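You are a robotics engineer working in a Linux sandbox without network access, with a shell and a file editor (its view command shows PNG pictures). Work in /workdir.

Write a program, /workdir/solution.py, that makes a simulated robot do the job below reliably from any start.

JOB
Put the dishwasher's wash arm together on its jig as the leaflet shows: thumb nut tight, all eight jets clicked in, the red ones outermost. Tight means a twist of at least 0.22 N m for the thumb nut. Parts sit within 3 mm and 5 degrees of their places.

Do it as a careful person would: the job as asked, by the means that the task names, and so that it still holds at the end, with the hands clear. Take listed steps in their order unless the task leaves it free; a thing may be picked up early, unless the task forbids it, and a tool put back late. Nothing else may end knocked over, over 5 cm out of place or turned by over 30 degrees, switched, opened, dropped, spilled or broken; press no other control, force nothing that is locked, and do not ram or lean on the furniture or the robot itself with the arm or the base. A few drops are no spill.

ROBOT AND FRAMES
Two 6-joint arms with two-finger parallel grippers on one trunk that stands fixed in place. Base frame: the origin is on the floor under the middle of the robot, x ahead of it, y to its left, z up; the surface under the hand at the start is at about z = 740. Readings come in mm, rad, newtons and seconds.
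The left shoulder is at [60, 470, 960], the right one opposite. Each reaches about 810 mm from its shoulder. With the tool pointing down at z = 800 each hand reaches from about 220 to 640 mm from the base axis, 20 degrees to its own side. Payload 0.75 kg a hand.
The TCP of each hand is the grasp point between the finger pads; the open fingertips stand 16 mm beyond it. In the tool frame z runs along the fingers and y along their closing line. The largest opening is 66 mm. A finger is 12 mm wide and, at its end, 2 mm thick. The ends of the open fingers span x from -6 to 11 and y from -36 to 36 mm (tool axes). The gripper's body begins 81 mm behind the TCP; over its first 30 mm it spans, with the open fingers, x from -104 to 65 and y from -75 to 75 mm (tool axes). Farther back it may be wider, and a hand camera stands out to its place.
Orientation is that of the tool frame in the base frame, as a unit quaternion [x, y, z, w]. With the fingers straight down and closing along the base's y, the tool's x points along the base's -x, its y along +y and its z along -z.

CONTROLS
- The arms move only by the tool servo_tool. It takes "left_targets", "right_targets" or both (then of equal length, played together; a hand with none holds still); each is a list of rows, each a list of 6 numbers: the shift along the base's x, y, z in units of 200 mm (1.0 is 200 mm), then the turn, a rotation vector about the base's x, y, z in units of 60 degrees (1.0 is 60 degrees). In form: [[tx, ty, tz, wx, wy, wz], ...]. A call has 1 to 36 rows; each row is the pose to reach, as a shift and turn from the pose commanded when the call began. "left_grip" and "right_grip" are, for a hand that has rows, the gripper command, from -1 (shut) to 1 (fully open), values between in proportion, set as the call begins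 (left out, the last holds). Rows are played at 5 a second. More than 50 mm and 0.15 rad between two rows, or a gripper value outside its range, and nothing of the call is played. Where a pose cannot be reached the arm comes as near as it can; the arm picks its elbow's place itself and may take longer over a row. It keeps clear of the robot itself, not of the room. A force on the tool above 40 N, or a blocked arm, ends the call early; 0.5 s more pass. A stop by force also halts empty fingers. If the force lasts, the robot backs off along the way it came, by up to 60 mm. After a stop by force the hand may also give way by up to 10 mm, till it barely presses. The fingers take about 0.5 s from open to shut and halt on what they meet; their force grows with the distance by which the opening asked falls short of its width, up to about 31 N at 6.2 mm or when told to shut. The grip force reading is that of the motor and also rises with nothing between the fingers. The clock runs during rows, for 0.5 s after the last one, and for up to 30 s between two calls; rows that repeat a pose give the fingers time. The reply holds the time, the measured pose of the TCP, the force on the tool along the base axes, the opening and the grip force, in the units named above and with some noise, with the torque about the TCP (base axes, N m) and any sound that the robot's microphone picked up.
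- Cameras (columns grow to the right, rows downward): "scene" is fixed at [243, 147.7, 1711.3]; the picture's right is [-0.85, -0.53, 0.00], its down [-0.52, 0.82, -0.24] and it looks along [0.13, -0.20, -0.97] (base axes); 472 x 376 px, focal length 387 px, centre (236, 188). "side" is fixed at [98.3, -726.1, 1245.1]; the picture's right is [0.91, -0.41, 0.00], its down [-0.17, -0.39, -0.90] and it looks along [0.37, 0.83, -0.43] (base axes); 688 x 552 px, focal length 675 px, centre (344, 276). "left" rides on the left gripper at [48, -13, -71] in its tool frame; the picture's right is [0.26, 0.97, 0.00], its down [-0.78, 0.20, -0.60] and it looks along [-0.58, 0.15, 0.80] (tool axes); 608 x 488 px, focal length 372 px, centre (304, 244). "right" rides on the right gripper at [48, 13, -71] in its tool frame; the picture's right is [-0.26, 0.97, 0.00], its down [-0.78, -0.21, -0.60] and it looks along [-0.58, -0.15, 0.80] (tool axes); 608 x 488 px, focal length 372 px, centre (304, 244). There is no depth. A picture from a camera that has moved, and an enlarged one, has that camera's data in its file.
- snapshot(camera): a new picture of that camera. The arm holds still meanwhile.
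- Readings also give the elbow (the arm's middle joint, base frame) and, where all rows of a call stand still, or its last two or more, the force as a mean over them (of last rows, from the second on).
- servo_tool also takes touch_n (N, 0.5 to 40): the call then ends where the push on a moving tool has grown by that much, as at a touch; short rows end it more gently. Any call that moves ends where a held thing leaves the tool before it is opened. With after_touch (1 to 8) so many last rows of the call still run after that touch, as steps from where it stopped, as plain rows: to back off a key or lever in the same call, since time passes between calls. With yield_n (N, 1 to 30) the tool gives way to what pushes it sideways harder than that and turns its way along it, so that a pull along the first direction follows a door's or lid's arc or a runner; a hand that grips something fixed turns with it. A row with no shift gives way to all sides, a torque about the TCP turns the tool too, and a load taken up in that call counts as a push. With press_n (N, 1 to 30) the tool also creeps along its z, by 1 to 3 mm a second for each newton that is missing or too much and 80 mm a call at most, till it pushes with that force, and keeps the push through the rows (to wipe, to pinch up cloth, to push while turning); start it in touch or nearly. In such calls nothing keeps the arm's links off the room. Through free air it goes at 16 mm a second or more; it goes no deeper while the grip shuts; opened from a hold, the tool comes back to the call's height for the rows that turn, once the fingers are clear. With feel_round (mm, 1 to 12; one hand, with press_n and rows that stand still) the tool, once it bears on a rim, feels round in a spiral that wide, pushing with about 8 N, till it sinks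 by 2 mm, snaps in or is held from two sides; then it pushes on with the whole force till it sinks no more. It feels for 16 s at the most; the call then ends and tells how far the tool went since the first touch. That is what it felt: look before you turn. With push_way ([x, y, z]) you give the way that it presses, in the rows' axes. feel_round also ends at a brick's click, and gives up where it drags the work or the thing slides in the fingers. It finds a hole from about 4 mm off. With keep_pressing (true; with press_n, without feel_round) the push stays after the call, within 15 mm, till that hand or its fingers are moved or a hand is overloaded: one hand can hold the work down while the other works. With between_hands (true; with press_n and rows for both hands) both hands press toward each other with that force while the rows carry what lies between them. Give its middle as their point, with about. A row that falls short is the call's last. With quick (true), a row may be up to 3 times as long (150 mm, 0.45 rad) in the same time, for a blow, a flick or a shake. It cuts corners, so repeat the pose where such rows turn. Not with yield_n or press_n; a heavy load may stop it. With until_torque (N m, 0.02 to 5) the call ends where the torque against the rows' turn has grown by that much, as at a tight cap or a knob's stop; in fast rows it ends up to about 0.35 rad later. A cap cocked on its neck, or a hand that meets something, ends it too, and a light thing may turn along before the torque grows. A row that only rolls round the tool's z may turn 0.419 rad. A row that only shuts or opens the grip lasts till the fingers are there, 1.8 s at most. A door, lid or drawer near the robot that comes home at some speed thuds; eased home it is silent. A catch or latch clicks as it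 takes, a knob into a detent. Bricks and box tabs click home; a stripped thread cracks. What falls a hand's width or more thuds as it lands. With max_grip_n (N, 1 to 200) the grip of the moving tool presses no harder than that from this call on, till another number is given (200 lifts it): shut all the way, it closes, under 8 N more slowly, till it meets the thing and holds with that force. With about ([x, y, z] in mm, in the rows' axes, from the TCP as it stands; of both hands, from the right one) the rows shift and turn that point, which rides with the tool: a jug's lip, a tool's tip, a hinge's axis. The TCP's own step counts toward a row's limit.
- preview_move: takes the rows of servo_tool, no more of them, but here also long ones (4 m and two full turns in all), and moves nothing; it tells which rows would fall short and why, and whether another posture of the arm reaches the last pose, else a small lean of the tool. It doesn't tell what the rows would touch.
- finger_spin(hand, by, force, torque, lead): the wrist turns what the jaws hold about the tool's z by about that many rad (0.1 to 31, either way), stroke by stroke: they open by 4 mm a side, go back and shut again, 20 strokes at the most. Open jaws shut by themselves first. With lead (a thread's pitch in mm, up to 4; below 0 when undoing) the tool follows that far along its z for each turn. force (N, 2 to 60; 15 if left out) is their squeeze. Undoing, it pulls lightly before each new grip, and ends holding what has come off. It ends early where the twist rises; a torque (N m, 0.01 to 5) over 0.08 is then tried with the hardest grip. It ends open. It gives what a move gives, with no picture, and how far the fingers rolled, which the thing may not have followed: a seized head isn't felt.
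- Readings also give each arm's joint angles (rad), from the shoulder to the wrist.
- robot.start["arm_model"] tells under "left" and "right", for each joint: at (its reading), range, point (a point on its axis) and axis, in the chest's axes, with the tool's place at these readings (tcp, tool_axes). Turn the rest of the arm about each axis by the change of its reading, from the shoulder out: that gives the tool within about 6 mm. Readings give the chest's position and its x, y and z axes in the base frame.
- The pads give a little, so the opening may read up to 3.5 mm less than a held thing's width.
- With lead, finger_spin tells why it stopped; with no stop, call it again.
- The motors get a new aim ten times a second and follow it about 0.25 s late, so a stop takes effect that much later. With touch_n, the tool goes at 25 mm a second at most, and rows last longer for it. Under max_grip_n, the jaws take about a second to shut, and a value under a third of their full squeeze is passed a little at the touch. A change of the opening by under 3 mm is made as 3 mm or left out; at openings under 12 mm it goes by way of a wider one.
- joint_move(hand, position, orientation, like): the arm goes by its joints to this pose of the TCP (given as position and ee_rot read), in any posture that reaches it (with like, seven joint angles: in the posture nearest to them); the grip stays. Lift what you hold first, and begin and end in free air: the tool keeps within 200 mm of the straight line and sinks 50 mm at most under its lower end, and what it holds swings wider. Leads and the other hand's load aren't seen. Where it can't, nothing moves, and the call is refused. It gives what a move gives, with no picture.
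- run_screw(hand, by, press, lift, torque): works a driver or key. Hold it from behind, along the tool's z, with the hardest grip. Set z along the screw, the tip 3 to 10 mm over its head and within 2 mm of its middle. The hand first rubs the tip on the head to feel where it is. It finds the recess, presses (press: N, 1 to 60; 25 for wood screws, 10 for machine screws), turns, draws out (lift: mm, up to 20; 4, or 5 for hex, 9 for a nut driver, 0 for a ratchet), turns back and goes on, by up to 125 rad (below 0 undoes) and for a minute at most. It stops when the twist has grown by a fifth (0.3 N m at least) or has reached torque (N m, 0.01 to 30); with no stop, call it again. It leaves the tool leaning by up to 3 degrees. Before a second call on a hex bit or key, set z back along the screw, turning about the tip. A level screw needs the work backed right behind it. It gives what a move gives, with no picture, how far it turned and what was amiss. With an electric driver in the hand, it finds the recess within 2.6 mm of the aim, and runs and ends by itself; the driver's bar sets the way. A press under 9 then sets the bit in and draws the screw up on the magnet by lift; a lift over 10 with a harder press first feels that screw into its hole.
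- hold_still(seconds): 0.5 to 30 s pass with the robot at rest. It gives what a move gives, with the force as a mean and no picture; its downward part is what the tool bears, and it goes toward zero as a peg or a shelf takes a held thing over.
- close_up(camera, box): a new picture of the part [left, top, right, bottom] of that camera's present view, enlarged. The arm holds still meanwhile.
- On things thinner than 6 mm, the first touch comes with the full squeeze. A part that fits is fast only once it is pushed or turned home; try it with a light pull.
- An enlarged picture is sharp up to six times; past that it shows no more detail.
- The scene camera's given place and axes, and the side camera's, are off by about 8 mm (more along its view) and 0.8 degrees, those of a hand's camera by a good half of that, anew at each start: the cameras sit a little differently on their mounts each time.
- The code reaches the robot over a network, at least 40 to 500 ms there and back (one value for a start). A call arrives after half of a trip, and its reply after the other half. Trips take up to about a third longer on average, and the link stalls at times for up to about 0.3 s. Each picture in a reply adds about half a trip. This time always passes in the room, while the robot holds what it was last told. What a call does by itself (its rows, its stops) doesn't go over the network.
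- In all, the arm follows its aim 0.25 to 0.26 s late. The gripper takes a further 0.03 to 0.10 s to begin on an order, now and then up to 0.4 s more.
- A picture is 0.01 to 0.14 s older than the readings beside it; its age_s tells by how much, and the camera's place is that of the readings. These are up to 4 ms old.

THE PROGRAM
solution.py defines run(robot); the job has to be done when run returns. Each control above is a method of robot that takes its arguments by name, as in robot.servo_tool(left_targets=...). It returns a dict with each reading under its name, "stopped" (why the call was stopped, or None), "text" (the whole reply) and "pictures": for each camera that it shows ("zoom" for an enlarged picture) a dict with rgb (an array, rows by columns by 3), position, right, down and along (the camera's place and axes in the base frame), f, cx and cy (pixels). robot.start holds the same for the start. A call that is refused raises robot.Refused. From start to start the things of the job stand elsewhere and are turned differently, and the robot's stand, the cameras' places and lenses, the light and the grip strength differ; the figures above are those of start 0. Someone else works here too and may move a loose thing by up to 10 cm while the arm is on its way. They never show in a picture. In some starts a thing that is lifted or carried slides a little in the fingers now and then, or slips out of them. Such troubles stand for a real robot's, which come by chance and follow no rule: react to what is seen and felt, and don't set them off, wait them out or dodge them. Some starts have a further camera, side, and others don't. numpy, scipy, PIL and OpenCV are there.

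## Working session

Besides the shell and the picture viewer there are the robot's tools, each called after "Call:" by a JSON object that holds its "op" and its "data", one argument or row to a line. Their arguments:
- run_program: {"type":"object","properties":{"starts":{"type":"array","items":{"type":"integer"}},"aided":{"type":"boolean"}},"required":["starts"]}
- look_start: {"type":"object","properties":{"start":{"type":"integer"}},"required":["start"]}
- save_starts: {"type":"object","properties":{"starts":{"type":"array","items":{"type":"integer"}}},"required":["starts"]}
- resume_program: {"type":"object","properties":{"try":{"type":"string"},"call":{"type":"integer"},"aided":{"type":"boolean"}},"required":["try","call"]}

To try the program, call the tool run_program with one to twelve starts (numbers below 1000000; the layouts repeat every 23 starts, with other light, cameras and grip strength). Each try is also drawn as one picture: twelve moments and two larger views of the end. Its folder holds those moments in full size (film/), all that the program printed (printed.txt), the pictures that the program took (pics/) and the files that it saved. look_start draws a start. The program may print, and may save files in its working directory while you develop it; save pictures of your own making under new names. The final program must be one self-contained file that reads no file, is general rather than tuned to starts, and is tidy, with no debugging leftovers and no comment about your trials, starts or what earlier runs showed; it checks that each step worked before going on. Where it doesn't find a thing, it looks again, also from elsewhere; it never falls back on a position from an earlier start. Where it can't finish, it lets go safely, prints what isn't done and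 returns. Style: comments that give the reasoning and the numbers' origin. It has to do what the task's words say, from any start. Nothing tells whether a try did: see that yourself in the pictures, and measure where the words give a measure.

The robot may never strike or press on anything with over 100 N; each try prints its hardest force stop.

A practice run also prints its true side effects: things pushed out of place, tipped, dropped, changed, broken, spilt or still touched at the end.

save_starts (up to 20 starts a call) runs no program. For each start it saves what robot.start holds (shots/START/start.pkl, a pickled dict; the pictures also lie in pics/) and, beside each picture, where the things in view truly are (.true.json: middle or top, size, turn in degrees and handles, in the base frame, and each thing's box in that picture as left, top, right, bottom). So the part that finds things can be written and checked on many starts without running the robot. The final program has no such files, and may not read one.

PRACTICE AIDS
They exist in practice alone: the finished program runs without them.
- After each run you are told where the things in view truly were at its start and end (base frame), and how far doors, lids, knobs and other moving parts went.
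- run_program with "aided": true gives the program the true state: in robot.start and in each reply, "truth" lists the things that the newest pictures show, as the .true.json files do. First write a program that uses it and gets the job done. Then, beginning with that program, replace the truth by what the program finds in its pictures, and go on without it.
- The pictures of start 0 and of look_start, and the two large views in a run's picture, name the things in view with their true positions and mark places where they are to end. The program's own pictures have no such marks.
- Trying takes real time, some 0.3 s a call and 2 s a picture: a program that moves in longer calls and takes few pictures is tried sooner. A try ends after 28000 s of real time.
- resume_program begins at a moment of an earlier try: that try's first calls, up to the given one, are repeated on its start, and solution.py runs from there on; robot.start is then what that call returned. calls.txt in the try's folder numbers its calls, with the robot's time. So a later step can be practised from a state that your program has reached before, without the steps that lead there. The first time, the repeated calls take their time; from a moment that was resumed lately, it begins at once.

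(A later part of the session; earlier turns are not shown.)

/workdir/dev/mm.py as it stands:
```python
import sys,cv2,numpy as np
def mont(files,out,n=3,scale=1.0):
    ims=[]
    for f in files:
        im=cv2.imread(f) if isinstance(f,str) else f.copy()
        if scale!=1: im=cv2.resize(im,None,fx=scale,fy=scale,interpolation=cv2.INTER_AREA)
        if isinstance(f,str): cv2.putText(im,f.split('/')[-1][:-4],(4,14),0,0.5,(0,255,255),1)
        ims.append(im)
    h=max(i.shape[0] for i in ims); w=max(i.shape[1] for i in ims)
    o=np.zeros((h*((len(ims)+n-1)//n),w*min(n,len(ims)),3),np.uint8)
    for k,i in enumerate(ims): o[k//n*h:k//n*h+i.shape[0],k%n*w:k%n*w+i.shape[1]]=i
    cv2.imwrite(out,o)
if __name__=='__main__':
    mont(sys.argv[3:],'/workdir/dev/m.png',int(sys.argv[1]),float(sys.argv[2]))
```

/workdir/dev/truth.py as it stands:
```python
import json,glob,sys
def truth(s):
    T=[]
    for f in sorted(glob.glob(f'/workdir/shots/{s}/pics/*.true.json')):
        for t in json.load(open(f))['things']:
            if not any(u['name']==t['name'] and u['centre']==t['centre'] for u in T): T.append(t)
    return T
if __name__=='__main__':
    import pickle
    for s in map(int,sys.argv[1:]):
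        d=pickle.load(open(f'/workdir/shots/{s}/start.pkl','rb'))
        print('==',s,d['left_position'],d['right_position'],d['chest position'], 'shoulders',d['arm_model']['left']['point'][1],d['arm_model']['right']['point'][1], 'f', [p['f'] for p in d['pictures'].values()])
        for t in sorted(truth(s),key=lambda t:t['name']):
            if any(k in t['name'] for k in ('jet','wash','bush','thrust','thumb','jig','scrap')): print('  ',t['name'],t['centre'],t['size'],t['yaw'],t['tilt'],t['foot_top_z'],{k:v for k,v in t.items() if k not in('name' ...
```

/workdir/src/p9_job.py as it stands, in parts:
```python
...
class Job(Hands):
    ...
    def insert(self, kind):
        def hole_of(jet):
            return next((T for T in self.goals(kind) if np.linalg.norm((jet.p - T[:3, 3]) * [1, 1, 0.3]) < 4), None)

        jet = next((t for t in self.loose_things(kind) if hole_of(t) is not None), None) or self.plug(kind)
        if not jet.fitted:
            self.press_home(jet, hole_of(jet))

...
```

Call:
{"op": "run_program", "data": {
  "starts": [1,2,3,4]
}}

```text
start 1: the program ran to its end; ended at 1329 s after 732 calls; force stops 0; side effects: none; picture: runs/023_start1/film.png
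truly, at the start (base frame, mm): bearing bush middle [292.0, 89.0, 758.0], turned 17.0 degrees; wash arm middle [584.0, 283.0, 755.0], turned -92.0 degrees; thrust ring middle [357.0, 127.0, 747.0], turned 19.0 degrees; thumb nut middle [298.0, -61.0, 750.0], turned -36.0 degrees; blue jet middle [369.0, -21.0, 750.0], turned 97.0 degrees; blue jet middle [376.0, 66.0, 750.0], turned 141.0 degrees; blue jet middle [482.0, 61.0, 756.0], turned 131.0 degrees; red jet middle [430.0, 319.0, 750.0], turned -33.0 degrees; blue jet middle [530.0, 326.0, 750.0], turned -157.0 degrees; blue jet middle [497.0, 405.0, 749.0], turned -92.0 degrees; blue jet middle [625.0, 42.0, 750.0], turned 25.0 degrees; red jet middle [441.0, -25.0, 750.0], turned 44.0 degrees; jet drainer middle [345.0, 260.0, 749.0], turned -90.0 degrees; scrap tray middle [385.0, 500.0, 756.0], turned -90.0 degrees; spray guard middle [475.0, 645.0, 872.0], turned -90.0 degrees; wash arm leaflet middle [795.0, 116.0, 873.0], turned -86.0 degrees
truly, at the end (base frame, mm): bearing bush middle [470.0, 140.0, 788.0], turned 92.0 degrees; wash arm middle [470.0, 141.0, 793.0], turned -90.0 degrees; thrust ring middle [470.0, 140.0, 813.0], turned 56.0 degrees; thumb nut middle [470.0, 140.0, 828.0], turned -11.0 degrees; blue jet middle [469.0, 23.0, 802.0], turned -105.0 degrees; blue jet middle [470.0, 187.0, 802.0], turned 99.0 degrees; blue jet middle [470.0, 259.0, 802.0], turned 76.0 degrees; red jet middle [430.0, 319.0, 750.0], turned -33.0 degrees; blue jet middle [470.0, 223.0, 802.0], turned 102.0 degrees; blue jet middle [470.0, 95.0, 802.0], turned -56.0 degrees; blue jet middle [625.0, 42.0, 750.0], turned 25.0 degrees; red jet middle [441.0, -25.0, 750.0], turned 44.0 degrees; jet drainer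 middle [345.0, 260.0, 749.0], turned -90.0 degrees
open ['click in a blue jet', 'click in a red jet', 'click in a red jet'] clock 1328.5

start 2: the program ran to its end; ended at 1568 s after 977 calls; force stops 0; side effects: none; picture: runs/023_start2/film.png
truly, at the start (base frame, mm): bearing bush middle [292.0, 270.0, 758.0], turned 41.0 degrees; wash arm middle [577.0, 77.0, 755.0], turned 104.0 degrees; thrust ring middle [320.0, -193.0, 747.0], turned -54.0 degrees; thumb nut middle [336.0, -48.0, 750.0], turned -167.0 degrees; blue jet middle [430.0, 175.0, 750.0], turned -174.0 degrees; blue jet middle [474.0, 68.0, 756.0], turned -85.0 degrees; blue jet middle [401.0, -16.0, 750.0], turned 115.0 degrees; red jet middle [478.0, 197.0, 750.0], turned -65.0 degrees; blue jet middle [430.0, 61.0, 751.0], turned 174.0 degrees; blue jet middle [284.0, -55.0, 750.0], turned 36.0 degrees; blue jet middle [522.0, -121.0, 750.0], turned 4.0 degrees; red jet middle [450.0, 256.0, 748.0], turned -137.0 degrees; jet drainer middle [345.0, 110.0, 749.0], turned -90.0 degrees; scrap tray middle [385.0, 350.0, 756.0], turned -90.0 degrees; knurled nut middle [475.0, 495.0, 890.0], turned -90.0 degrees; spray guard middle [475.0, 495.0, 872.0], turned -90.0 degrees
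truly, at the end (base frame, mm): bearing bush middle [470.0, -10.0, 788.0], turned -167.0 degrees; wash arm middle [470.0, -11.0, 793.0], turned 90.0 degrees; thrust ring middle [470.0, -10.0, 813.0], turned -161.0 degrees; thumb nut middle [470.0, -10.0, 828.0], turned 133.0 degrees; blue jet middle [470.0, 71.0, 802.0], turned 151.0 degrees; blue jet middle [470.0, -57.0, 802.0], turned -100.0 degrees; blue jet middle [470.0, 35.0, 802.0], turned 168.0 degrees; red jet middle [469.0, -165.0, 802.0], turned -57.0 degrees; blue jet middle [469.0, -129.0, 802.0], turned -81.0 degrees; blue jet middle [470.0, 107.0, 802.0], turned 103.0 degrees; blue jet middle [469.0, -93.0, 802.0], turned -170.0 degrees; red jet middle [470.0, 143.0, 802.0], turned 124.0 degrees
open [] clock 1568.4

start 3: the program ran to its end; ended at 1454 s after 926 calls; force stops 2, the hardest at 50 N; side effects: none; picture: runs/023_start3/film.png
truly, at the start (base frame, mm): bearing bush middle [372.0, -122.0, 758.0], turned -64.0 degrees; wash arm middle [625.0, 74.0, 755.0], turned -99.0 degrees; thrust ring middle [346.0, -9.0, 747.0], turned 160.0 degrees; thumb nut middle [428.0, 56.0, 750.0], turned 65.0 degrees; blue jet middle [328.0, 297.0, 750.0], turned 21.0 degrees; blue jet middle [533.0, 331.0, 750.0], turned -129.0 degrees; blue jet middle [318.0, -101.0, 750.0], turned -103.0 degrees; red jet middle [464.0, 118.0, 750.0], turned 165.0 degrees; blue jet middle [423.0, -32.0, 750.0], turned 174.0 degrees; blue jet middle [361.0, 70.0, 750.0], turned 88.0 degrees; blue jet middle [501.0, 242.0, 750.0], turned 87.0 degrees; red jet middle [330.0, 349.0, 749.0], turned 56.0 degrees; jet drainer middle [395.0, 210.0, 749.0], turned -90.0 degrees
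truly, at the end (base frame, mm): bearing bush middle [520.0, 90.0, 788.0], turned -45.0 degrees; wash arm middle [520.0, 90.0, 793.0], turned -90.0 degrees; thrust ring middle [520.0, 90.0, 813.0], turned -132.0 degrees; thumb nut middle [520.0, 90.0, 828.0], turned 73.0 degrees; blue jet middle [520.0, 136.0, 802.0], turned 110.0 degrees; blue jet middle [519.0, 8.0, 802.0], turned 177.0 degrees; blue jet middle [520.0, 172.0, 802.0], turned 108.0 degrees; red jet middle [519.0, -64.0, 802.0], turned -94.0 degrees; blue jet middle [519.0, 44.0, 802.0], turned -171.0 degrees; blue jet middle [519.0, -28.0, 802.0], turned -106.0 degrees; blue jet middle [520.0, 208.0, 802.0], turned 117.0 degrees; red jet middle [520.0, 244.0, 802.0], turned 92.0 degrees
open [] clock 1454.3

start 4: the program ran to its end; ended at 291 s after 191 calls; force stops 2, the hardest at 47 N; side effects: none; picture: runs/023_start4/film.png
truly, at the start (base frame, mm): bearing bush middle [395.0, 184.0, 758.0], turned -131.0 degrees; wash arm middle [514.0, 50.0, 755.0], turned -93.0 degrees; thrust ring middle [340.0, -176.0, 747.0], turned -31.0 degrees; thumb nut middle [445.0, -290.0, 750.0], turned -117.0 degrees; blue jet middle [336.0, -122.0, 750.0], turned 11.0 degrees; blue jet middle [342.0, -70.0, 750.0], turned 91.0 degrees; blue jet middle [346.0, 14.0, 750.0], turned -15.0 degrees; red jet middle [505.0, -165.0, 750.0], turned 154.0 degrees; blue jet middle [389.0, -71.0, 756.0], turned 46.0 degrees; blue jet middle [294.0, -158.0, 750.0], turned -86.0 degrees; blue jet middle [451.0, 104.0, 750.0], turned 159.0 degrees; red jet middle [350.0, 78.0, 750.0], turned -83.0 degrees; jet drainer middle [295.0, 60.0, 749.0], turned -90.0 degrees; scrap tray middle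 [335.0, 300.0, 756.0], turned -90.0 degrees; knurled nut middle [425.0, 445.0, 890.0], turned -90.0 degrees; spray guard middle [425.0, 445.0, 872.0], turned -90.0 degrees
truly, at the end (base frame, mm): bearing bush middle [395.0, 184.0, 758.0], turned -131.0 degrees; wash arm middle [514.0, 50.0, 755.0], turned -93.0 degrees; thrust ring middle [340.0, -176.0, 747.0], turned -31.0 degrees; thumb nut middle [445.0, -290.0, 750.0], turned -117.0 degrees; blue jet middle [336.0, -122.0, 750.0], turned 11.0 degrees; blue jet middle [342.0, -70.0, 750.0], turned 91.0 degrees; blue jet middle [346.0, 14.0, 750.0], turned -15.0 degrees; red jet middle [505.0, -165.0, 750.0], turned 154.0 degrees; blue jet middle [392.0, -68.0, 756.0], turned 40.0 degrees; blue jet middle [294.0, -158.0, 750.0], turned -86.0 degrees; blue jet middle [454.0, 156.0, 750.0], turned -164.0 degrees; red jet middle [350.0, 78.0, 750.0], turned -83.0 degrees; jet drainer middle [295.0, 60.0, 749.0], turned -90.0 degrees; scrap tray middle [335.0, 300.0, 756.0], turned -90.0 degrees
open ['clear the jig', 'put the bush on', 'put the wash arm on', 'put the thrust ring on', 'put the thumb nut on', 'tighten the thumb nut', 'click in a blue jet', 'click in a blue jet', 'click in a blue jet', 'click in a blue jet', 'click in a blue jet', 'click in a blue jet', 'click in a red jet', 'click in a red jet'] clock 290.5
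```

```bash
cd /workdir; dev/T 023
```

```text
== /workdir/runs/023_start1 7 detours, 5 snaps
 240 put the wash arm on the wash arm is stuck over its place
 245 put the wash arm on the wash arm isn't where it was
 854 heard: thud | stopped in row 8 (left hand): the held thing left the tool; the commanded pose is now the measured one
 854 click in a blue jet the left arm was stopped: stopped in row 8 (left hand): the held thing left the tool; the commanded pose is now the measured 
 878 click in a blue jet the blue jet isn't where it was
 887 click in a blue jet a blue jet isn't where it was
1256 click in a blue jet no blue jet can be taken as it lies
1269 click in a blue jet no blue jet can be taken as it lies
1278 click in a blue jet no blue jet can be taken as it lies
1287 click in a blue jet no blue jet can be taken as it lies
1296 click in a blue jet no blue jet can be taken as it lies
1305 click in a blue jet no blue jet can be taken as it lies
1315 click in a blue jet no blue jet can be taken as it lies
== /workdir/runs/023_start2 9 detours, 8 snaps
 201 clear the jig the blue jet can't be taken as it lies
 396 put the wash arm on the wash arm is stuck over its place
 669 stopped in row 17 (right hand): the held thing left the tool; the commanded pose is now the measured one
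 691 right hand out of reach, approached as far as the arm can: row 15 (row 15: joint 2 at its end (1 is at the shoulder); short by 1.0 mm and 0.105 r
 809 right hand out of reach, approached as far as the arm can: row 15 (row 15: joint 2 at its end (1 is at the shoulder); short by 0.0 mm and 0.017 r
 811 right hand out of reach, approached as far as the arm can: row 1 (row 1: joint 2 at its end (1 is at the shoulder); short by 1.0 mm and 0.105 rad
 837 stopped in row 13 (right hand): the held thing left the tool; the commanded pose is now the measured one
1464 click in a red jet the red jet can't be taken as it lies
== /workdir/runs/023_start3 5 detours, 8 snaps
 439 left hand out of reach, approached as far as the arm can: row 20 (row 20: joint 2 at its end (1 is at the shoulder); short by 1.0 mm and 0.105 ra
 467 left hand out of reach, approached as far as the arm can: row 19 (row 19: joint 2 at its end (1 is at the shoulder); short by 0.0 mm and 0.035 ra
 469 left hand out of reach, approached as far as the arm can: row 1 (row 1: joint 2 at its end (1 is at the shoulder); short by 1.0 mm and 0.122 rad)
 485 stopped in row 13 (left hand): the held thing left the tool; the commanded pose is now the measured one
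 489 stopped in row 2 (left hand): the force on the tool passed its limit at 50 N (the readings are from after the stop); the commanded pose is now th
 489 tighten the thumb nut the left arm was stopped: stopped in row 2 (left hand): the force on the tool passed its limit at 50 N (the readings are fr
 636 left hand out of reach, approached as far as the arm can: row 5 (row 5: joint 2 at its end (1 is at the shoulder); short by 1.0 mm and 0.035 rad)
 667 stopped in row 16 (left hand): the held thing left the tool; the commanded pose is now the measured one
 670 left hand out of reach, approached as far as the arm can: row 14 (row 14: joint 2 at its end (1 is at the shoulder); short by 1.0 mm and 0.087 ra
 672 stopped in row 2 (left hand): the force on the tool passed its limit at 47 N (the readings are from after the stop); the commanded pose is now th
 672 tighten the thumb nut the left arm was stopped: stopped in row 2 (left hand): the force on the tool passed its limit at 47 N (the readings are fr
== /workdir/runs/023_start4 8 detours, 0 snaps
 114 stopped in row 1 (right hand): the force on the tool passed its limit at 40 N (the readings are from after the stop); the commanded pose is now t
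 114 clear the jig the right arm was stopped: stopped in row 1 (right hand): the force on the tool passed its limit at 40 N (the readings are from aft
 139 clear the jig the blue jet can't be taken as it lies
 157 stopped in row 1 (right hand): the force on the tool passed its limit at 47 N (the readings are from after the stop); the commanded pose is now t
 157 clear the jig the right arm was stopped: stopped in row 1 (right hand): the force on the tool passed its limit at 47 N (the readings are from aft
 175 right hand out of reach, approached as far as the arm can: row 8 (row 8: the arm would meet the robot's body; short by 9.0 mm and 0.0 rad)
 175 clear the jig the blue jet can't be taken as it lies
 196 clear the jig the blue jet can't be taken as it lies
 217 clear the jig the blue jet can't be taken as it lies
 237 clear the jig the blue jet can't be taken as it lies
```

```bash
cd /workdir; dev/L 023_start4 | sed -n '9,75p' | cut -c1-170 | grep -v 'look .* score 0.[789]'
```

```text
 52 CHECKPOINT stock call 47 clock 63.60
 55 clear blue jet [453. 90. 749.] l[4.5: 1.2 l2 g14 > 3.3 l0 g14]
 55 detour blue jet [453. 90. 749.] l[4.5: 1.2 l2 g14 > 3.3 l0 g14]
 66 locate blue jet 0.79 65 []
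 67 close 0.81 103
 68 r [0.53 -1.57 -14.42] [0.5 -0.8 0.8] [-0. 1. 27. -12. -54. 10.] [-1. 1. 1. -1. -1. 1.]
 68 r [0.79 -1.34 -9.45] [1.6 0.2 0.7] [-1. 1. 26. -10. -58. 8.] [-1. 1. 1. -1. -1. 1.]
 69 r [0.59 0.74 -4.9] [1.1 0. 1.5] [1. 3. 24. -10. -53. 12.] [-1. 1. 1. -1. -1. 1.]
 69 reach 3 [0.96 0.36 -0.11 0.24 0.17 -0.09]
 70 gripped 15.60 29.20
 73 #010 held blue jet [0.79] [0.05 0.99 0.62 0.42 -0.4 -0.36]
 81 #012 held blue jet [0.75] [0.31 0.02 -0.44 -0.01 0.5 -0.18]
 81 r [-1.1 -2.6 -24.85] [0.9 0.2 1.] [-9. 13. 4. 27. -25. -26.] [1. 1. 1. 1. -1. -1.]
 82 r [0.48 -2.42 -17.89] [-3.4 3.6 0.9] [-15. 15. -13. 34. -14. -31.] [-1. 1. -1. 1. 1. -1.]
 82 r [0.05 -0.71 -14.44] [-1.4 1.9 1.6] [-13. 16. -10. 27. -21. -28.] [-1. 1. -1. 1. -1. -1.]
 83 r [-0.22 -0.32 -9.98] [-1.1 1.3 1.2] [-14. 17. -9. 29. -23. -30.] [-1. 1. -1. 1. -1. -1.]
 84 r [-0.14 -0.08 -4.41] [-0.8 1.4 2.2] [-14. 16. -9. 31. -20. -33.] [-1. 1. -1. 1. -1. -1.]
 85 r [0.03 0.05 -1.7] [-0.9 1.3 1.9] [-15. 17. -10. 33. -20. -33.] [-1. 1. -1. 1. -1. -1.]
 85 reach 6 [0.27 0.27 -0.1 0.55 0.47 0.05]
 92 clear blue jet [387. -83. 749.] r[15.8: 12.1 l32 g5 > 3.3 l30 g14]
 92 detour blue jet [387. -83. 749.] r[15.8: 12.1 l32 g5 > 3.3 l30 g14]
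 104 locate blue jet 0.31 73 []
 104 #015 refound [array([0.71, -0.29, 5.63])] 1.46
 107 close 0.76 107
 108 r [1.41 0.82 -13.38] [-1.7 -2.7 2.2] [-9. 11. -21. 2. -19. -3.] [-1. 1. -1. -1. -1. 1.]
 108 r [-0.61 -1.55 -10.32] [-1.6 -1.8 2.2] [-11. 12. -19. 15. -20. -21.] [-1. 1. -1. -1. -1. 1.]
 109 r [-0.9 -2.45 -9.79] [-5.9 -4.1 7.] [-11. 21. -19. 16. -19. -22.] [-1. 1. -1. -1. -1. 1.]
 110 r [-1.01 -2.47 -9.58] [-9. -8. 15.2] [-11. 30. -19. 17. -21. -23.] [-1. 1. -1. -1. -1. 1.]
 111 r [-1.12 -2.58 -9.41] [-12.4 -8.3 19.] [-12. 39. -19. 20. -23. -27.] [-1. 1. -1. -1. -1. 1.]
 112 r [-1.03 -2.48 -9.3] [-11.4 -10.9 23.3] [-14. 48. -18. 22. -27. -29.] [-1. 1. -1. -1. -1. 1.]
 113 r [-1.12 -2.62 -9.06] [-15.7 -13.4 27.6] [-16. 56. -19. 30. -30. -39.] [-1. 1. -1. -1. -1. 1.]
 113 r [-0.92 -2.46 -9.03] [-13.4 -14.7 31.4] [-17. 66. -17. 28. -35. -37.] [-1. 1. -1. 1. -1. -1.]
 114 TEXT servo_tool stopped in row 1 (right hand): the force on the tool passed its limit at 40 N (the readings are from after the stop); the commanded pose is now the m
 114 TROUBLE clear the jig the right arm was stopped: stopped in row 1 (right hand): the force on the tool passed its limit at 40 N (the readings are from after the stop)
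 125 CHECKPOINT stock call 106 clock 149.30
 129 clear blue jet [389. -78. 758.] r[6.1: 2.2 l42 g14 > 3.4 l45 g14]
 129 detour blue jet [389. -78. 758.] r[6.1: 2.2 l42 g14 > 3.4 l45 g14]
 139 locate blue jet 0.33 67 []
 139 #018 refound [array([0.86, -0.79, -3.34])] 99.56
 139 TROUBLE clear the jig the blue jet can't be taken as it lies
 142 clear blue jet [391. -80. 755.] r[6.4: 1.4 l15 g14 > 3.1 l15 g14]
 142 detour blue jet [391. -80. 755.] r[6.4: 1.4 l15 g14 > 3.1 l15 g14]
 151 locate blue jet 0.79 96 []
 153 close 0.84 112
 154 r [0.63 -1.96 -18.52] [-2.9 -2.5 0.7] [4. -1. 29. -45. -52. 34.] [-1. 1. -1. 1. -1. -1.]
 155 r [0.27 -2.37 -18.] [-6. -4.7 8.6] [3. 7. 30. -48. -55. 37.] [-1. 1. -1. 1. -1. -1.]
 155 r [0.39 -2.48 -17.79] [-6.6 -4.8 15.8] [2. 17. 36. -52. -58. 41.] [-1. 1. 1. 1. -1. -1.]
 155 r [0.19 -2.58 -17.59] [-11.4 -9. 23.1] [1. 26. 36. -57. -60. 44.] [-1. 1. 1. -1. -1. -1.]
 156 r [0.13 -2.55 -17.5] [-13. -8.5 22.9] [-3. 36. 35. -49. -61. 28.] [-1. 1. 1. -1. -1. -1.]
 156 r [0.16 -2.84 -17.31] [-13.6 -10.9 31.3] [-6. 45. 36. -45. -63. 18.] [-1. 1. 1. 1. -1. -1.]
 157 TEXT servo_tool stopped in row 1 (right hand): the force on the tool passed its limit at 47 N (the readings are from after the stop); the commanded pose is now the m
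 157 TROUBLE clear the jig the right arm was stopped: stopped in row 1 (right hand): the force on the tool passed its limit at 47 N (the readings are from after the stop)
 164 CHECKPOINT stock call 135 clock 194.30
 167 clear blue jet [389. -78. 758.] r[6.4: 2.5 l45 g14 > 3.4 l45 g14]
 167 detour blue jet [389. -78. 758.] r[6.4: 2.5 l45 g14 > 3.4 l45 g14]
 175 TEXT servo_tool right hand out of reach, approached as far as the arm can: row 8 (row 8: the arm would meet the robot's body; short by 9.0 mm and 0.0 rad)
```

```bash
cd /workdir && ls runs/023_start4/pics | head -30 | tr '\n' ' '; python - <<'E'
import sys; sys.path.insert(0,'dev')
from truth import truth
for t in truth(4):
    if 'jet' in t['name']: print(t['name'],t['centre'],t['size'],t['yaw'],t['tilt'],t['foot_top_z'])
E
python dev/mm.py 3 .8 runs/023_start4/o/{014,015,016,018,019,020}.jpg
```

```text
000_left.json 000_left.png 000_right.json 000_right.png 000_scene.json 000_scene.png 000_side.json 000_side.png 009_zoom.json 009_zoom.png 010_zoom.json 010_zoom.png 011_zoom.json 011_zoom.png 012_zoom.json 012_zoom.png 013_zoom.json 013_zoom.png 014_zoom.json 014_zoom.png 015_zoom.json 015_zoom.png 016_zoom.json 016_zoom.png 017_zoom.json 017_zoom.png 018_zoom.json 018_zoom.png 019_zoom.json 019_zoom.png blue jet [336.0, -122.0, 750.0] [17.0, 17.0, 28.0] 11.0 90 [741.0, 758.0]
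blue jet [342.0, -70.0, 750.0] [17.0, 17.0, 28.0] 91.0 90 [741.0, 758.0]
blue jet [346.0, 14.0, 750.0] [17.0, 17.0, 28.0] -15.0 90 [739.0, 761.0]
red jet [505.0, -165.0, 750.0] [17.0, 17.0, 28.0] 154.0 90 [741.0, 758.0]
blue jet [389.0, -71.0, 756.0] [17.0, 17.0, 28.0] 46.0 90 [746.0, 766.0]
blue jet [294.0, -158.0, 750.0] [17.0, 17.0, 28.0] -86.0 90 [741.0, 758.0]
blue jet [451.0, 104.0, 750.0] [17.0, 17.0, 28.0] 159.0 90 [741.0, 758.0]
red jet [350.0, 78.0, 750.0] [17.0, 17.0, 28.0] -83.0 90 [741.0, 758.0]
jet drainer [295.0, 60.0, 749.0] [180.0, 84.0, 16.0] -90.0 0 [741.0, 757.0]
```

View /workdir/dev/m.png

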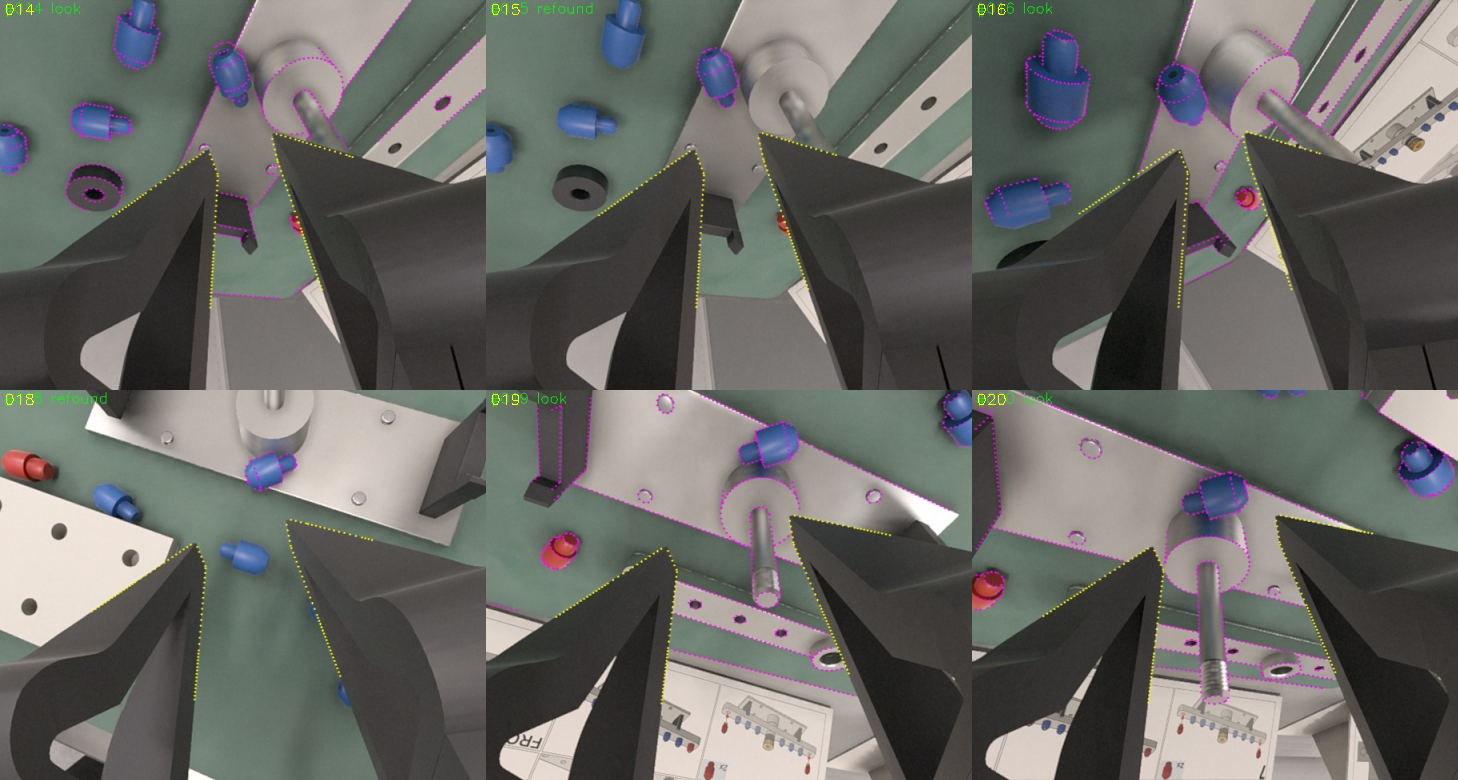

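```bash
cd /workdir && dev/L 023_start3 | awk '/ stroke /{n++} n==1' | grep -v '^ *[0-9]* r \[' | sed 's/right hand//; s/left hand//; s/out of reach, approached as far as the arm can//;s/TEXT servo_tool//' | cut -c1-175 | head -48;  grep -h ' stroke ' runs/023*/log.txt
```

```text
 329 stroke left 2.71 20.00
 335 #046 look left unsure 0.007 score 0.90 [-0.65 -0.13 -0.42 0.26 -0.04 0.05]
 338 reach 6 [-0.2 -0.3 -1. 0.14 0.19 -0.08]
 340 gripped 33.00 19.80 F [2.1 -4. 9.] M [0.11 0.13 0.08] lead [3. 41. -82. -14. 39. 15.]
 346 turned 2.61 [0. 0. 8.68] [0.65 -0.03 -2.65] F [-10.9 8.5 3.1] M [0.02 -0.31 0.08] lead [-7. -15. 12. 11. -34. 2.]
 354 reach 3 [0.48 -0.58 0.9 -0.19 -0.12 -0.04]
 356 gripped 32.50 19.60 F [-3.5 4.1 0.3] M [-0.05 0.03 -0.02] lead [5. 37. -101. -9. 61. 21.]
 363 turned 2.64 [0. 0. 8.05] [-0.41 -2.81 -2.91] F [-10.3 5.9 1.6] M [0.08 0. 0.07] lead [1. -27. 12. 10. -27. 5.]
 370 reach 2 [0.81 0.3 -1.15 0.27 0.37 0.22]
 372 gripped 32.30 19.20 F [-2.6 2.6 1.8] M [-0.05 0.11 0.01] lead [6. 41. -123. -12. 81. 28.]
 378 turned 2.63 [0. 0. 7.42] [0.54 -0.1 -0.37] F [-11.6 8.7 5.3] M [0.07 0.05 0.07] lead [-5. -23. -7. 14. -10. -2.]
 384 reach 2 [1.14 0.61 -0.99 0.36 0.46 0.51]
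 386 gripped 32.30 19.80 F [-6. 5.8 0.4] M [-0.18 -0.2 -0.06] lead [5. 30. -122. -11. 84. 32.]
 393 turned 2.65 [0. 0. 6.79] [-0.37 -2.1 -1.93] F [-12.4 8.1 4.5] M [0.16 0.04 0.06] lead [-2. -31. -15. 14. 3. -2.]
 399 reach 2 [1.92 -0.53 -1.54 0.37 0.41 0.22]
 401 gripped 32.50 19.70 F [2.5 -4.1 8.6] M [0.07 0.11 0.09] lead [7. 45. -174. -16. 125. 44.]
 407 turned 2.66 [0. 0. 6.15] [-1.16 -3.67 -3.35] F [-12.6 8.4 5.] M [0.13 0. 0.09] lead [-1. -34. -42. 18. 31. -13.]
 413 reach 1 [1.8 0.61 -0.79 0.84 1.29 -0.63]
 415 gripped 32.60 19.40 F [-2.8 4.8 1.1] M [-0.09 -0.13 -0.09] lead [6. 44. -199. -14. 153. 58.]
 422 turned 2.65 [0. 0. 5.52] [-0.64 -2.78 -2.75] F [-11.7 8.2 3.] M [0.14 0.01 0.1] lead [-4. -44. -43. 22. 42. -15.]
 429 reach 2 [2.16 -1.12 -0.22 0.51 0.31 -0.07]
 431 gripped 32.50 20.20 F [-0.6 1.7 -0.6] M [-0.12 -0.11 -0.1] lead [6. 60. -193. -11. 197. 71.]
 439   : row 20 (row 20: joint 2 at its end (1 is at the shoulder); short by 1.0 mm and 0.105 rad)
 439 turned 2.60 [0. 0. 4.9] [0.93 -3.86 2.12] F [-3.4 4. 4.4] M [-0.04 -0.29 0.06] lead [-4. -200. 200. 25. -189. 169.]
 452 reach 9 [0.31 -2.18 0.41 -0.01 -0.12 -0.07]
 454 gripped 33.40 20.20 F [-3.7 4.5 0.5] M [-0.17 -0.17 -0.05] lead [5. 189. -177. -20. 193. 196.]
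 467   : row 19 (row 19: joint 2 at its end (1 is at the shoulder); short by 0.0 mm and 0.035 rad)
 469   : row 1 (row 1: joint 2 at its end (1 is at the shoulder); short by 1.0 mm and 0.122 rad)
 469 turned 1.78 [0. 0. 4.48] [9.81 -14.99 -10.74] F [2.8 -3.6 1.4] M [-0.04 -0.13 0.06] lead [6. -77. 200. 11. -60. 200.]
 478 reach 4 [0.26 -1.72 1.52 -0.36 -0.56 -0.27]
 480 gripped 33.00 19.60 F [5. -6. 8.4] M [0.05 0.05 0.] lead [14. -150. 128. -29. -167. 88.]
 485  stopped in row 13 (): the held thing left the tool; the commanded pose is now the measured one
 485 turned 1.31 [0. 0. 4.16] [-17.67 11.75 -16.43] F [-11.4 8.3 2.] M [-0.01 0.04 0.] lead [0. 0. 0. 0. 0. 0.]
 489  stopped in row 2 (): the force on the tool passed its limit at 50 N (the readings are from after the stop); the commanded pose is now the measured one
 489 TROUBLE tighten the thumb nut the left arm was stopped: stopped in row 2 (): the force on the tool passed its limit at 50 N (the readings are from after the stop); the co
 502 #047 in place blue jet 0.55 None None
 502 #048 in place red jet 0.55 None None
 502 CHECKPOINT stock call 360 clock 554.80
 388  stroke left 4.97 0.00
 573  stroke right 2.01 20.00
 329  stroke left 2.71 20.00
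 503  stroke left 2.71 20.00
 686  stroke left 2.71 15.00
```

```bash
cd /workdir && for s in 1 2; do dev/L 023_start$s | sed 's/ M \[.*//' | awk '/plan wash arm/{n++} /plan thrust/{n=9} n>=1&&n<9' | grep 'lower\|press\|eased\|in place\|TROUBLE\|locate' | cut -c1-110 | tail -n +5; echo; done
```

```text
 212 lower 0 off [1.63 -0.63 32.01] tilt 0.5 F [0.7 -0.4 -0.9]
 213 lower 0 off [0.61 -1.66 30.31] tilt 0.5 F [0.3 -0.9 -0.7]
 214 lower 0 off [0.18 -0.37 28.5] tilt 0.3 F [1.2 -0.2 -0.4]
 215 lower 0 off [-0.1 0.09 25.91] tilt 0.2 F [1.2 0. -0.2]
 217 lower 0 off [-0.24 0.22 25.22] tilt 0.2 F [-2.8 1.6 2.9]
 218 lower 0 off [0.41 -0.13 24.84] tilt 0.2 F [-1.9 0.7 2.6]
 220 lower 0 off [0.56 -0.45 23.63] tilt 0.3 F [-1. 0.2 3.9]
 222 press off [0.29 -0.68 21.86] tilt 0.2 F [1.7 -2. 6.4]
 224 press off [-0.07 -0.5 20.16] tilt 0.1 F [2.2 -1.9 10.]
 226 press off [-0.31 1.78 15.89] tilt 0.2 F [2.3 -1.1 13.2]
 228 press off [-0.22 1.79 15.8] tilt 0.2 F [3.2 -2.2 16.1]
 230 press off [-0.2 1.68 15.4] tilt 0.2 F [1.7 0. 16.1]
 232 press off [-0.28 1.79 12.78] tilt 0.3 F [-0.3 -0.1 17.7]
 234 eased off [-0.39 1.68 12.68] tilt 0.4 F [-2.8 2.3 6.6]
 240 #026 in place wash arm 0.56 [-0.63 0.81 21.47] 0.43
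 240 TROUBLE put the wash arm on the wash arm is stuck over its place
 245 locate wash arm 0.50 295 []
 245 TROUBLE put the wash arm on the wash arm isn't where it was
 257 #028 in place wash arm 0.74 [0.44 0.25 11.05] 2.74
 268 locate wash arm 0.58 324 []
 280 press off [0.01 1.43 15.4] tilt 4.2 F [-5.1 2.6 -0.2]
 281 press off [0.6 0.96 14.68] tilt 2.9 F [-6. 6. 4.9]
 283 press off [0.47 0.24 13.99] tilt 1.7 F [-4.2 2.5 9.4]
 285 press off [-0.56 0.8 9.76] tilt 0.7 F [-0.5 0.3 11.6]
 287 press off [-0.62 0.87 7.13] tilt 0.3 F [2. -1.8 13.8]
 289 press off [-0.51 0.67 4.88] tilt 0.4 F [2.8 -1. 15.2]
 292 press off [-0.45 0.61 2.87] tilt 0.3 F [6. -4.8 13.7]
 294 press off [-0.45 0.62 1.39] tilt 0.4 F [5.3 -4.1 16.2]
 296 eased off [-0.33 0.52 0.88] tilt 0.4 F [-4.7 2.7 6.9]
 301 #032 in place wash arm 0.79 [-0.27 0.08 1.89] 1.30

 370 lower 0 off [-0.89 -0.94 35.11] tilt 0.8 F [1.1 -1. -1.6]
 372 lower 0 off [-0.69 -1.02 30.2] tilt 0.8 F [1.3 0.3 -0.8]
 373 lower 0 off [-0.22 -0.77 28.2] tilt 0.7 F [1.7 -0.6 -1.9]
 374 lower 0 off [-0.12 0.24 24.52] tilt 0.5 F [-0.7 2.2 -1.5]
 375 lower 0 off [0.31 0.22 24.24] tilt 0.5 F [-0.5 0.8 2.2]
 376 lower 0 off [0.5 -0.16 24.07] tilt 0.7 F [-2.6 0.7 2.4]
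 377 lower 0 off [0.45 -0.54 23.4] tilt 0.8 F [-2.3 1.9 3.2]
 379 press off [0.36 -0.36 21.85] tilt 0.8 F [-3.6 2.9 5.3]
 380 press off [0.34 -0.24 19.45] tilt 0.5 F [-2. 1. 8.8]
 382 press off [-0.09 0.14 16.06] tilt 0.2 F [-3.2 0.3 12.6]
 383 press off [-0.71 0.82 12.26] tilt 0.5 F [2. -2. 13.1]
 385 press off [-1.09 1.64 10.1] tilt 0.8 F [4. -3.6 16.4]
 386 press off [-1.01 1.58 9.23] tilt 0.8 F [2.3 -1.5 15.8]
 387 press off [-0.87 1.32 7.09] tilt 0.7 F [2.7 -3.1 15.9]
 389 press off [-0.53 0.89 4.83] tilt 0.6 F [2.6 -2.7 19.5]
 391 eased off [-0.42 0.49 4.53] tilt 0.4 F [-2.4 3. 6.4]
 396 #051 in place wash arm 0.74 [-0.34 -0.65 5.62] 1.97
 396 TROUBLE put the wash arm on the wash arm is stuck over its place
 414 locate wash arm 0.88 327 []
 426 press off [-0.22 0.84 5.28] tilt 1.8 F [1.3 1. 7.5]
 428 press off [-0.03 -0.02 4.03] tilt 1.0 F [4.6 6.6 10.5]
 430 press off [-0.2 -0.45 3.02] tilt 0.7 F [2.4 4.9 10.6]
 432 press off [-0.15 -0.77 1.02] tilt 0.6 F [3. 4.2 11.3]
 434 eased off [-0.16 -0.77 0.93] tilt 0.6 F [1.4 0.9 6.]
 440 #055 in place wash arm 0.82 [-0.45 -0.79 1.05] 0.46
```

```bash
cd /workdir; wc -l src/*.py dev/*.py; ls runs | tail -30
```

```text
    84 src/p1_base.py
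   202 src/p2_shapes.py
   189 src/p3_vision.py
   357 src/p4_arm.py
   212 src/p5_survey.py
   162 src/p6_bench.py
   174 src/p7_plan.py
   181 src/p8_moves.py
   330 src/p9_job.py
    10 dev/an1.py
    10 dev/an2.py
    20 dev/an3.py
     4 dev/build.py
    32 dev/cal1.py
    26 dev/cal2.py
    67 dev/devhook.py
    27 dev/drv.py
    21 dev/e1.py
     7 dev/e10.py
     3 dev/e11.py
    17 dev/e12.py
    21 dev/e13.py
    15 dev/e2.py
    22 dev/e3.py
    42 dev/e4.py
    35 dev/e5.py
    10 dev/e6.py
    11 dev/e7.py
     7 dev/e8.py
    39 dev/e9.py
     6 dev/ed.py
    44 dev/fing1.py
    19 dev/fing2.py
     5 dev/full.py
    71 dev/geo1.py
    13 dev/geo2.py
    10 dev/geo3.py
    17 dev/k1.py
    42 dev/kin.py
    12 dev/lib.py
    14 dev/mm.py
    15 dev/mont.py
     3 dev/surv.py
     9 dev/t1.py
    20 dev/t2.py
    21 dev/t3.py
    21 dev/t4.py
    15 dev/t5.py
    14 dev/truth.py
   116 dev/vis0.py
  2824 total
009_start1
010_start10
010_start11
010_start2
010_start3
010_start4
010_start5
010_start6
010_start7
010_start8
010_start9
011_start0
012_start0
013_start0
014_start0
015_start0
016_start0
017_start0
018_start0
019_start0
020_start0
021_start0
021_start1
021_start2
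021_start3
022_start1
023_start1
023_start2
023_start3
023_start4
```

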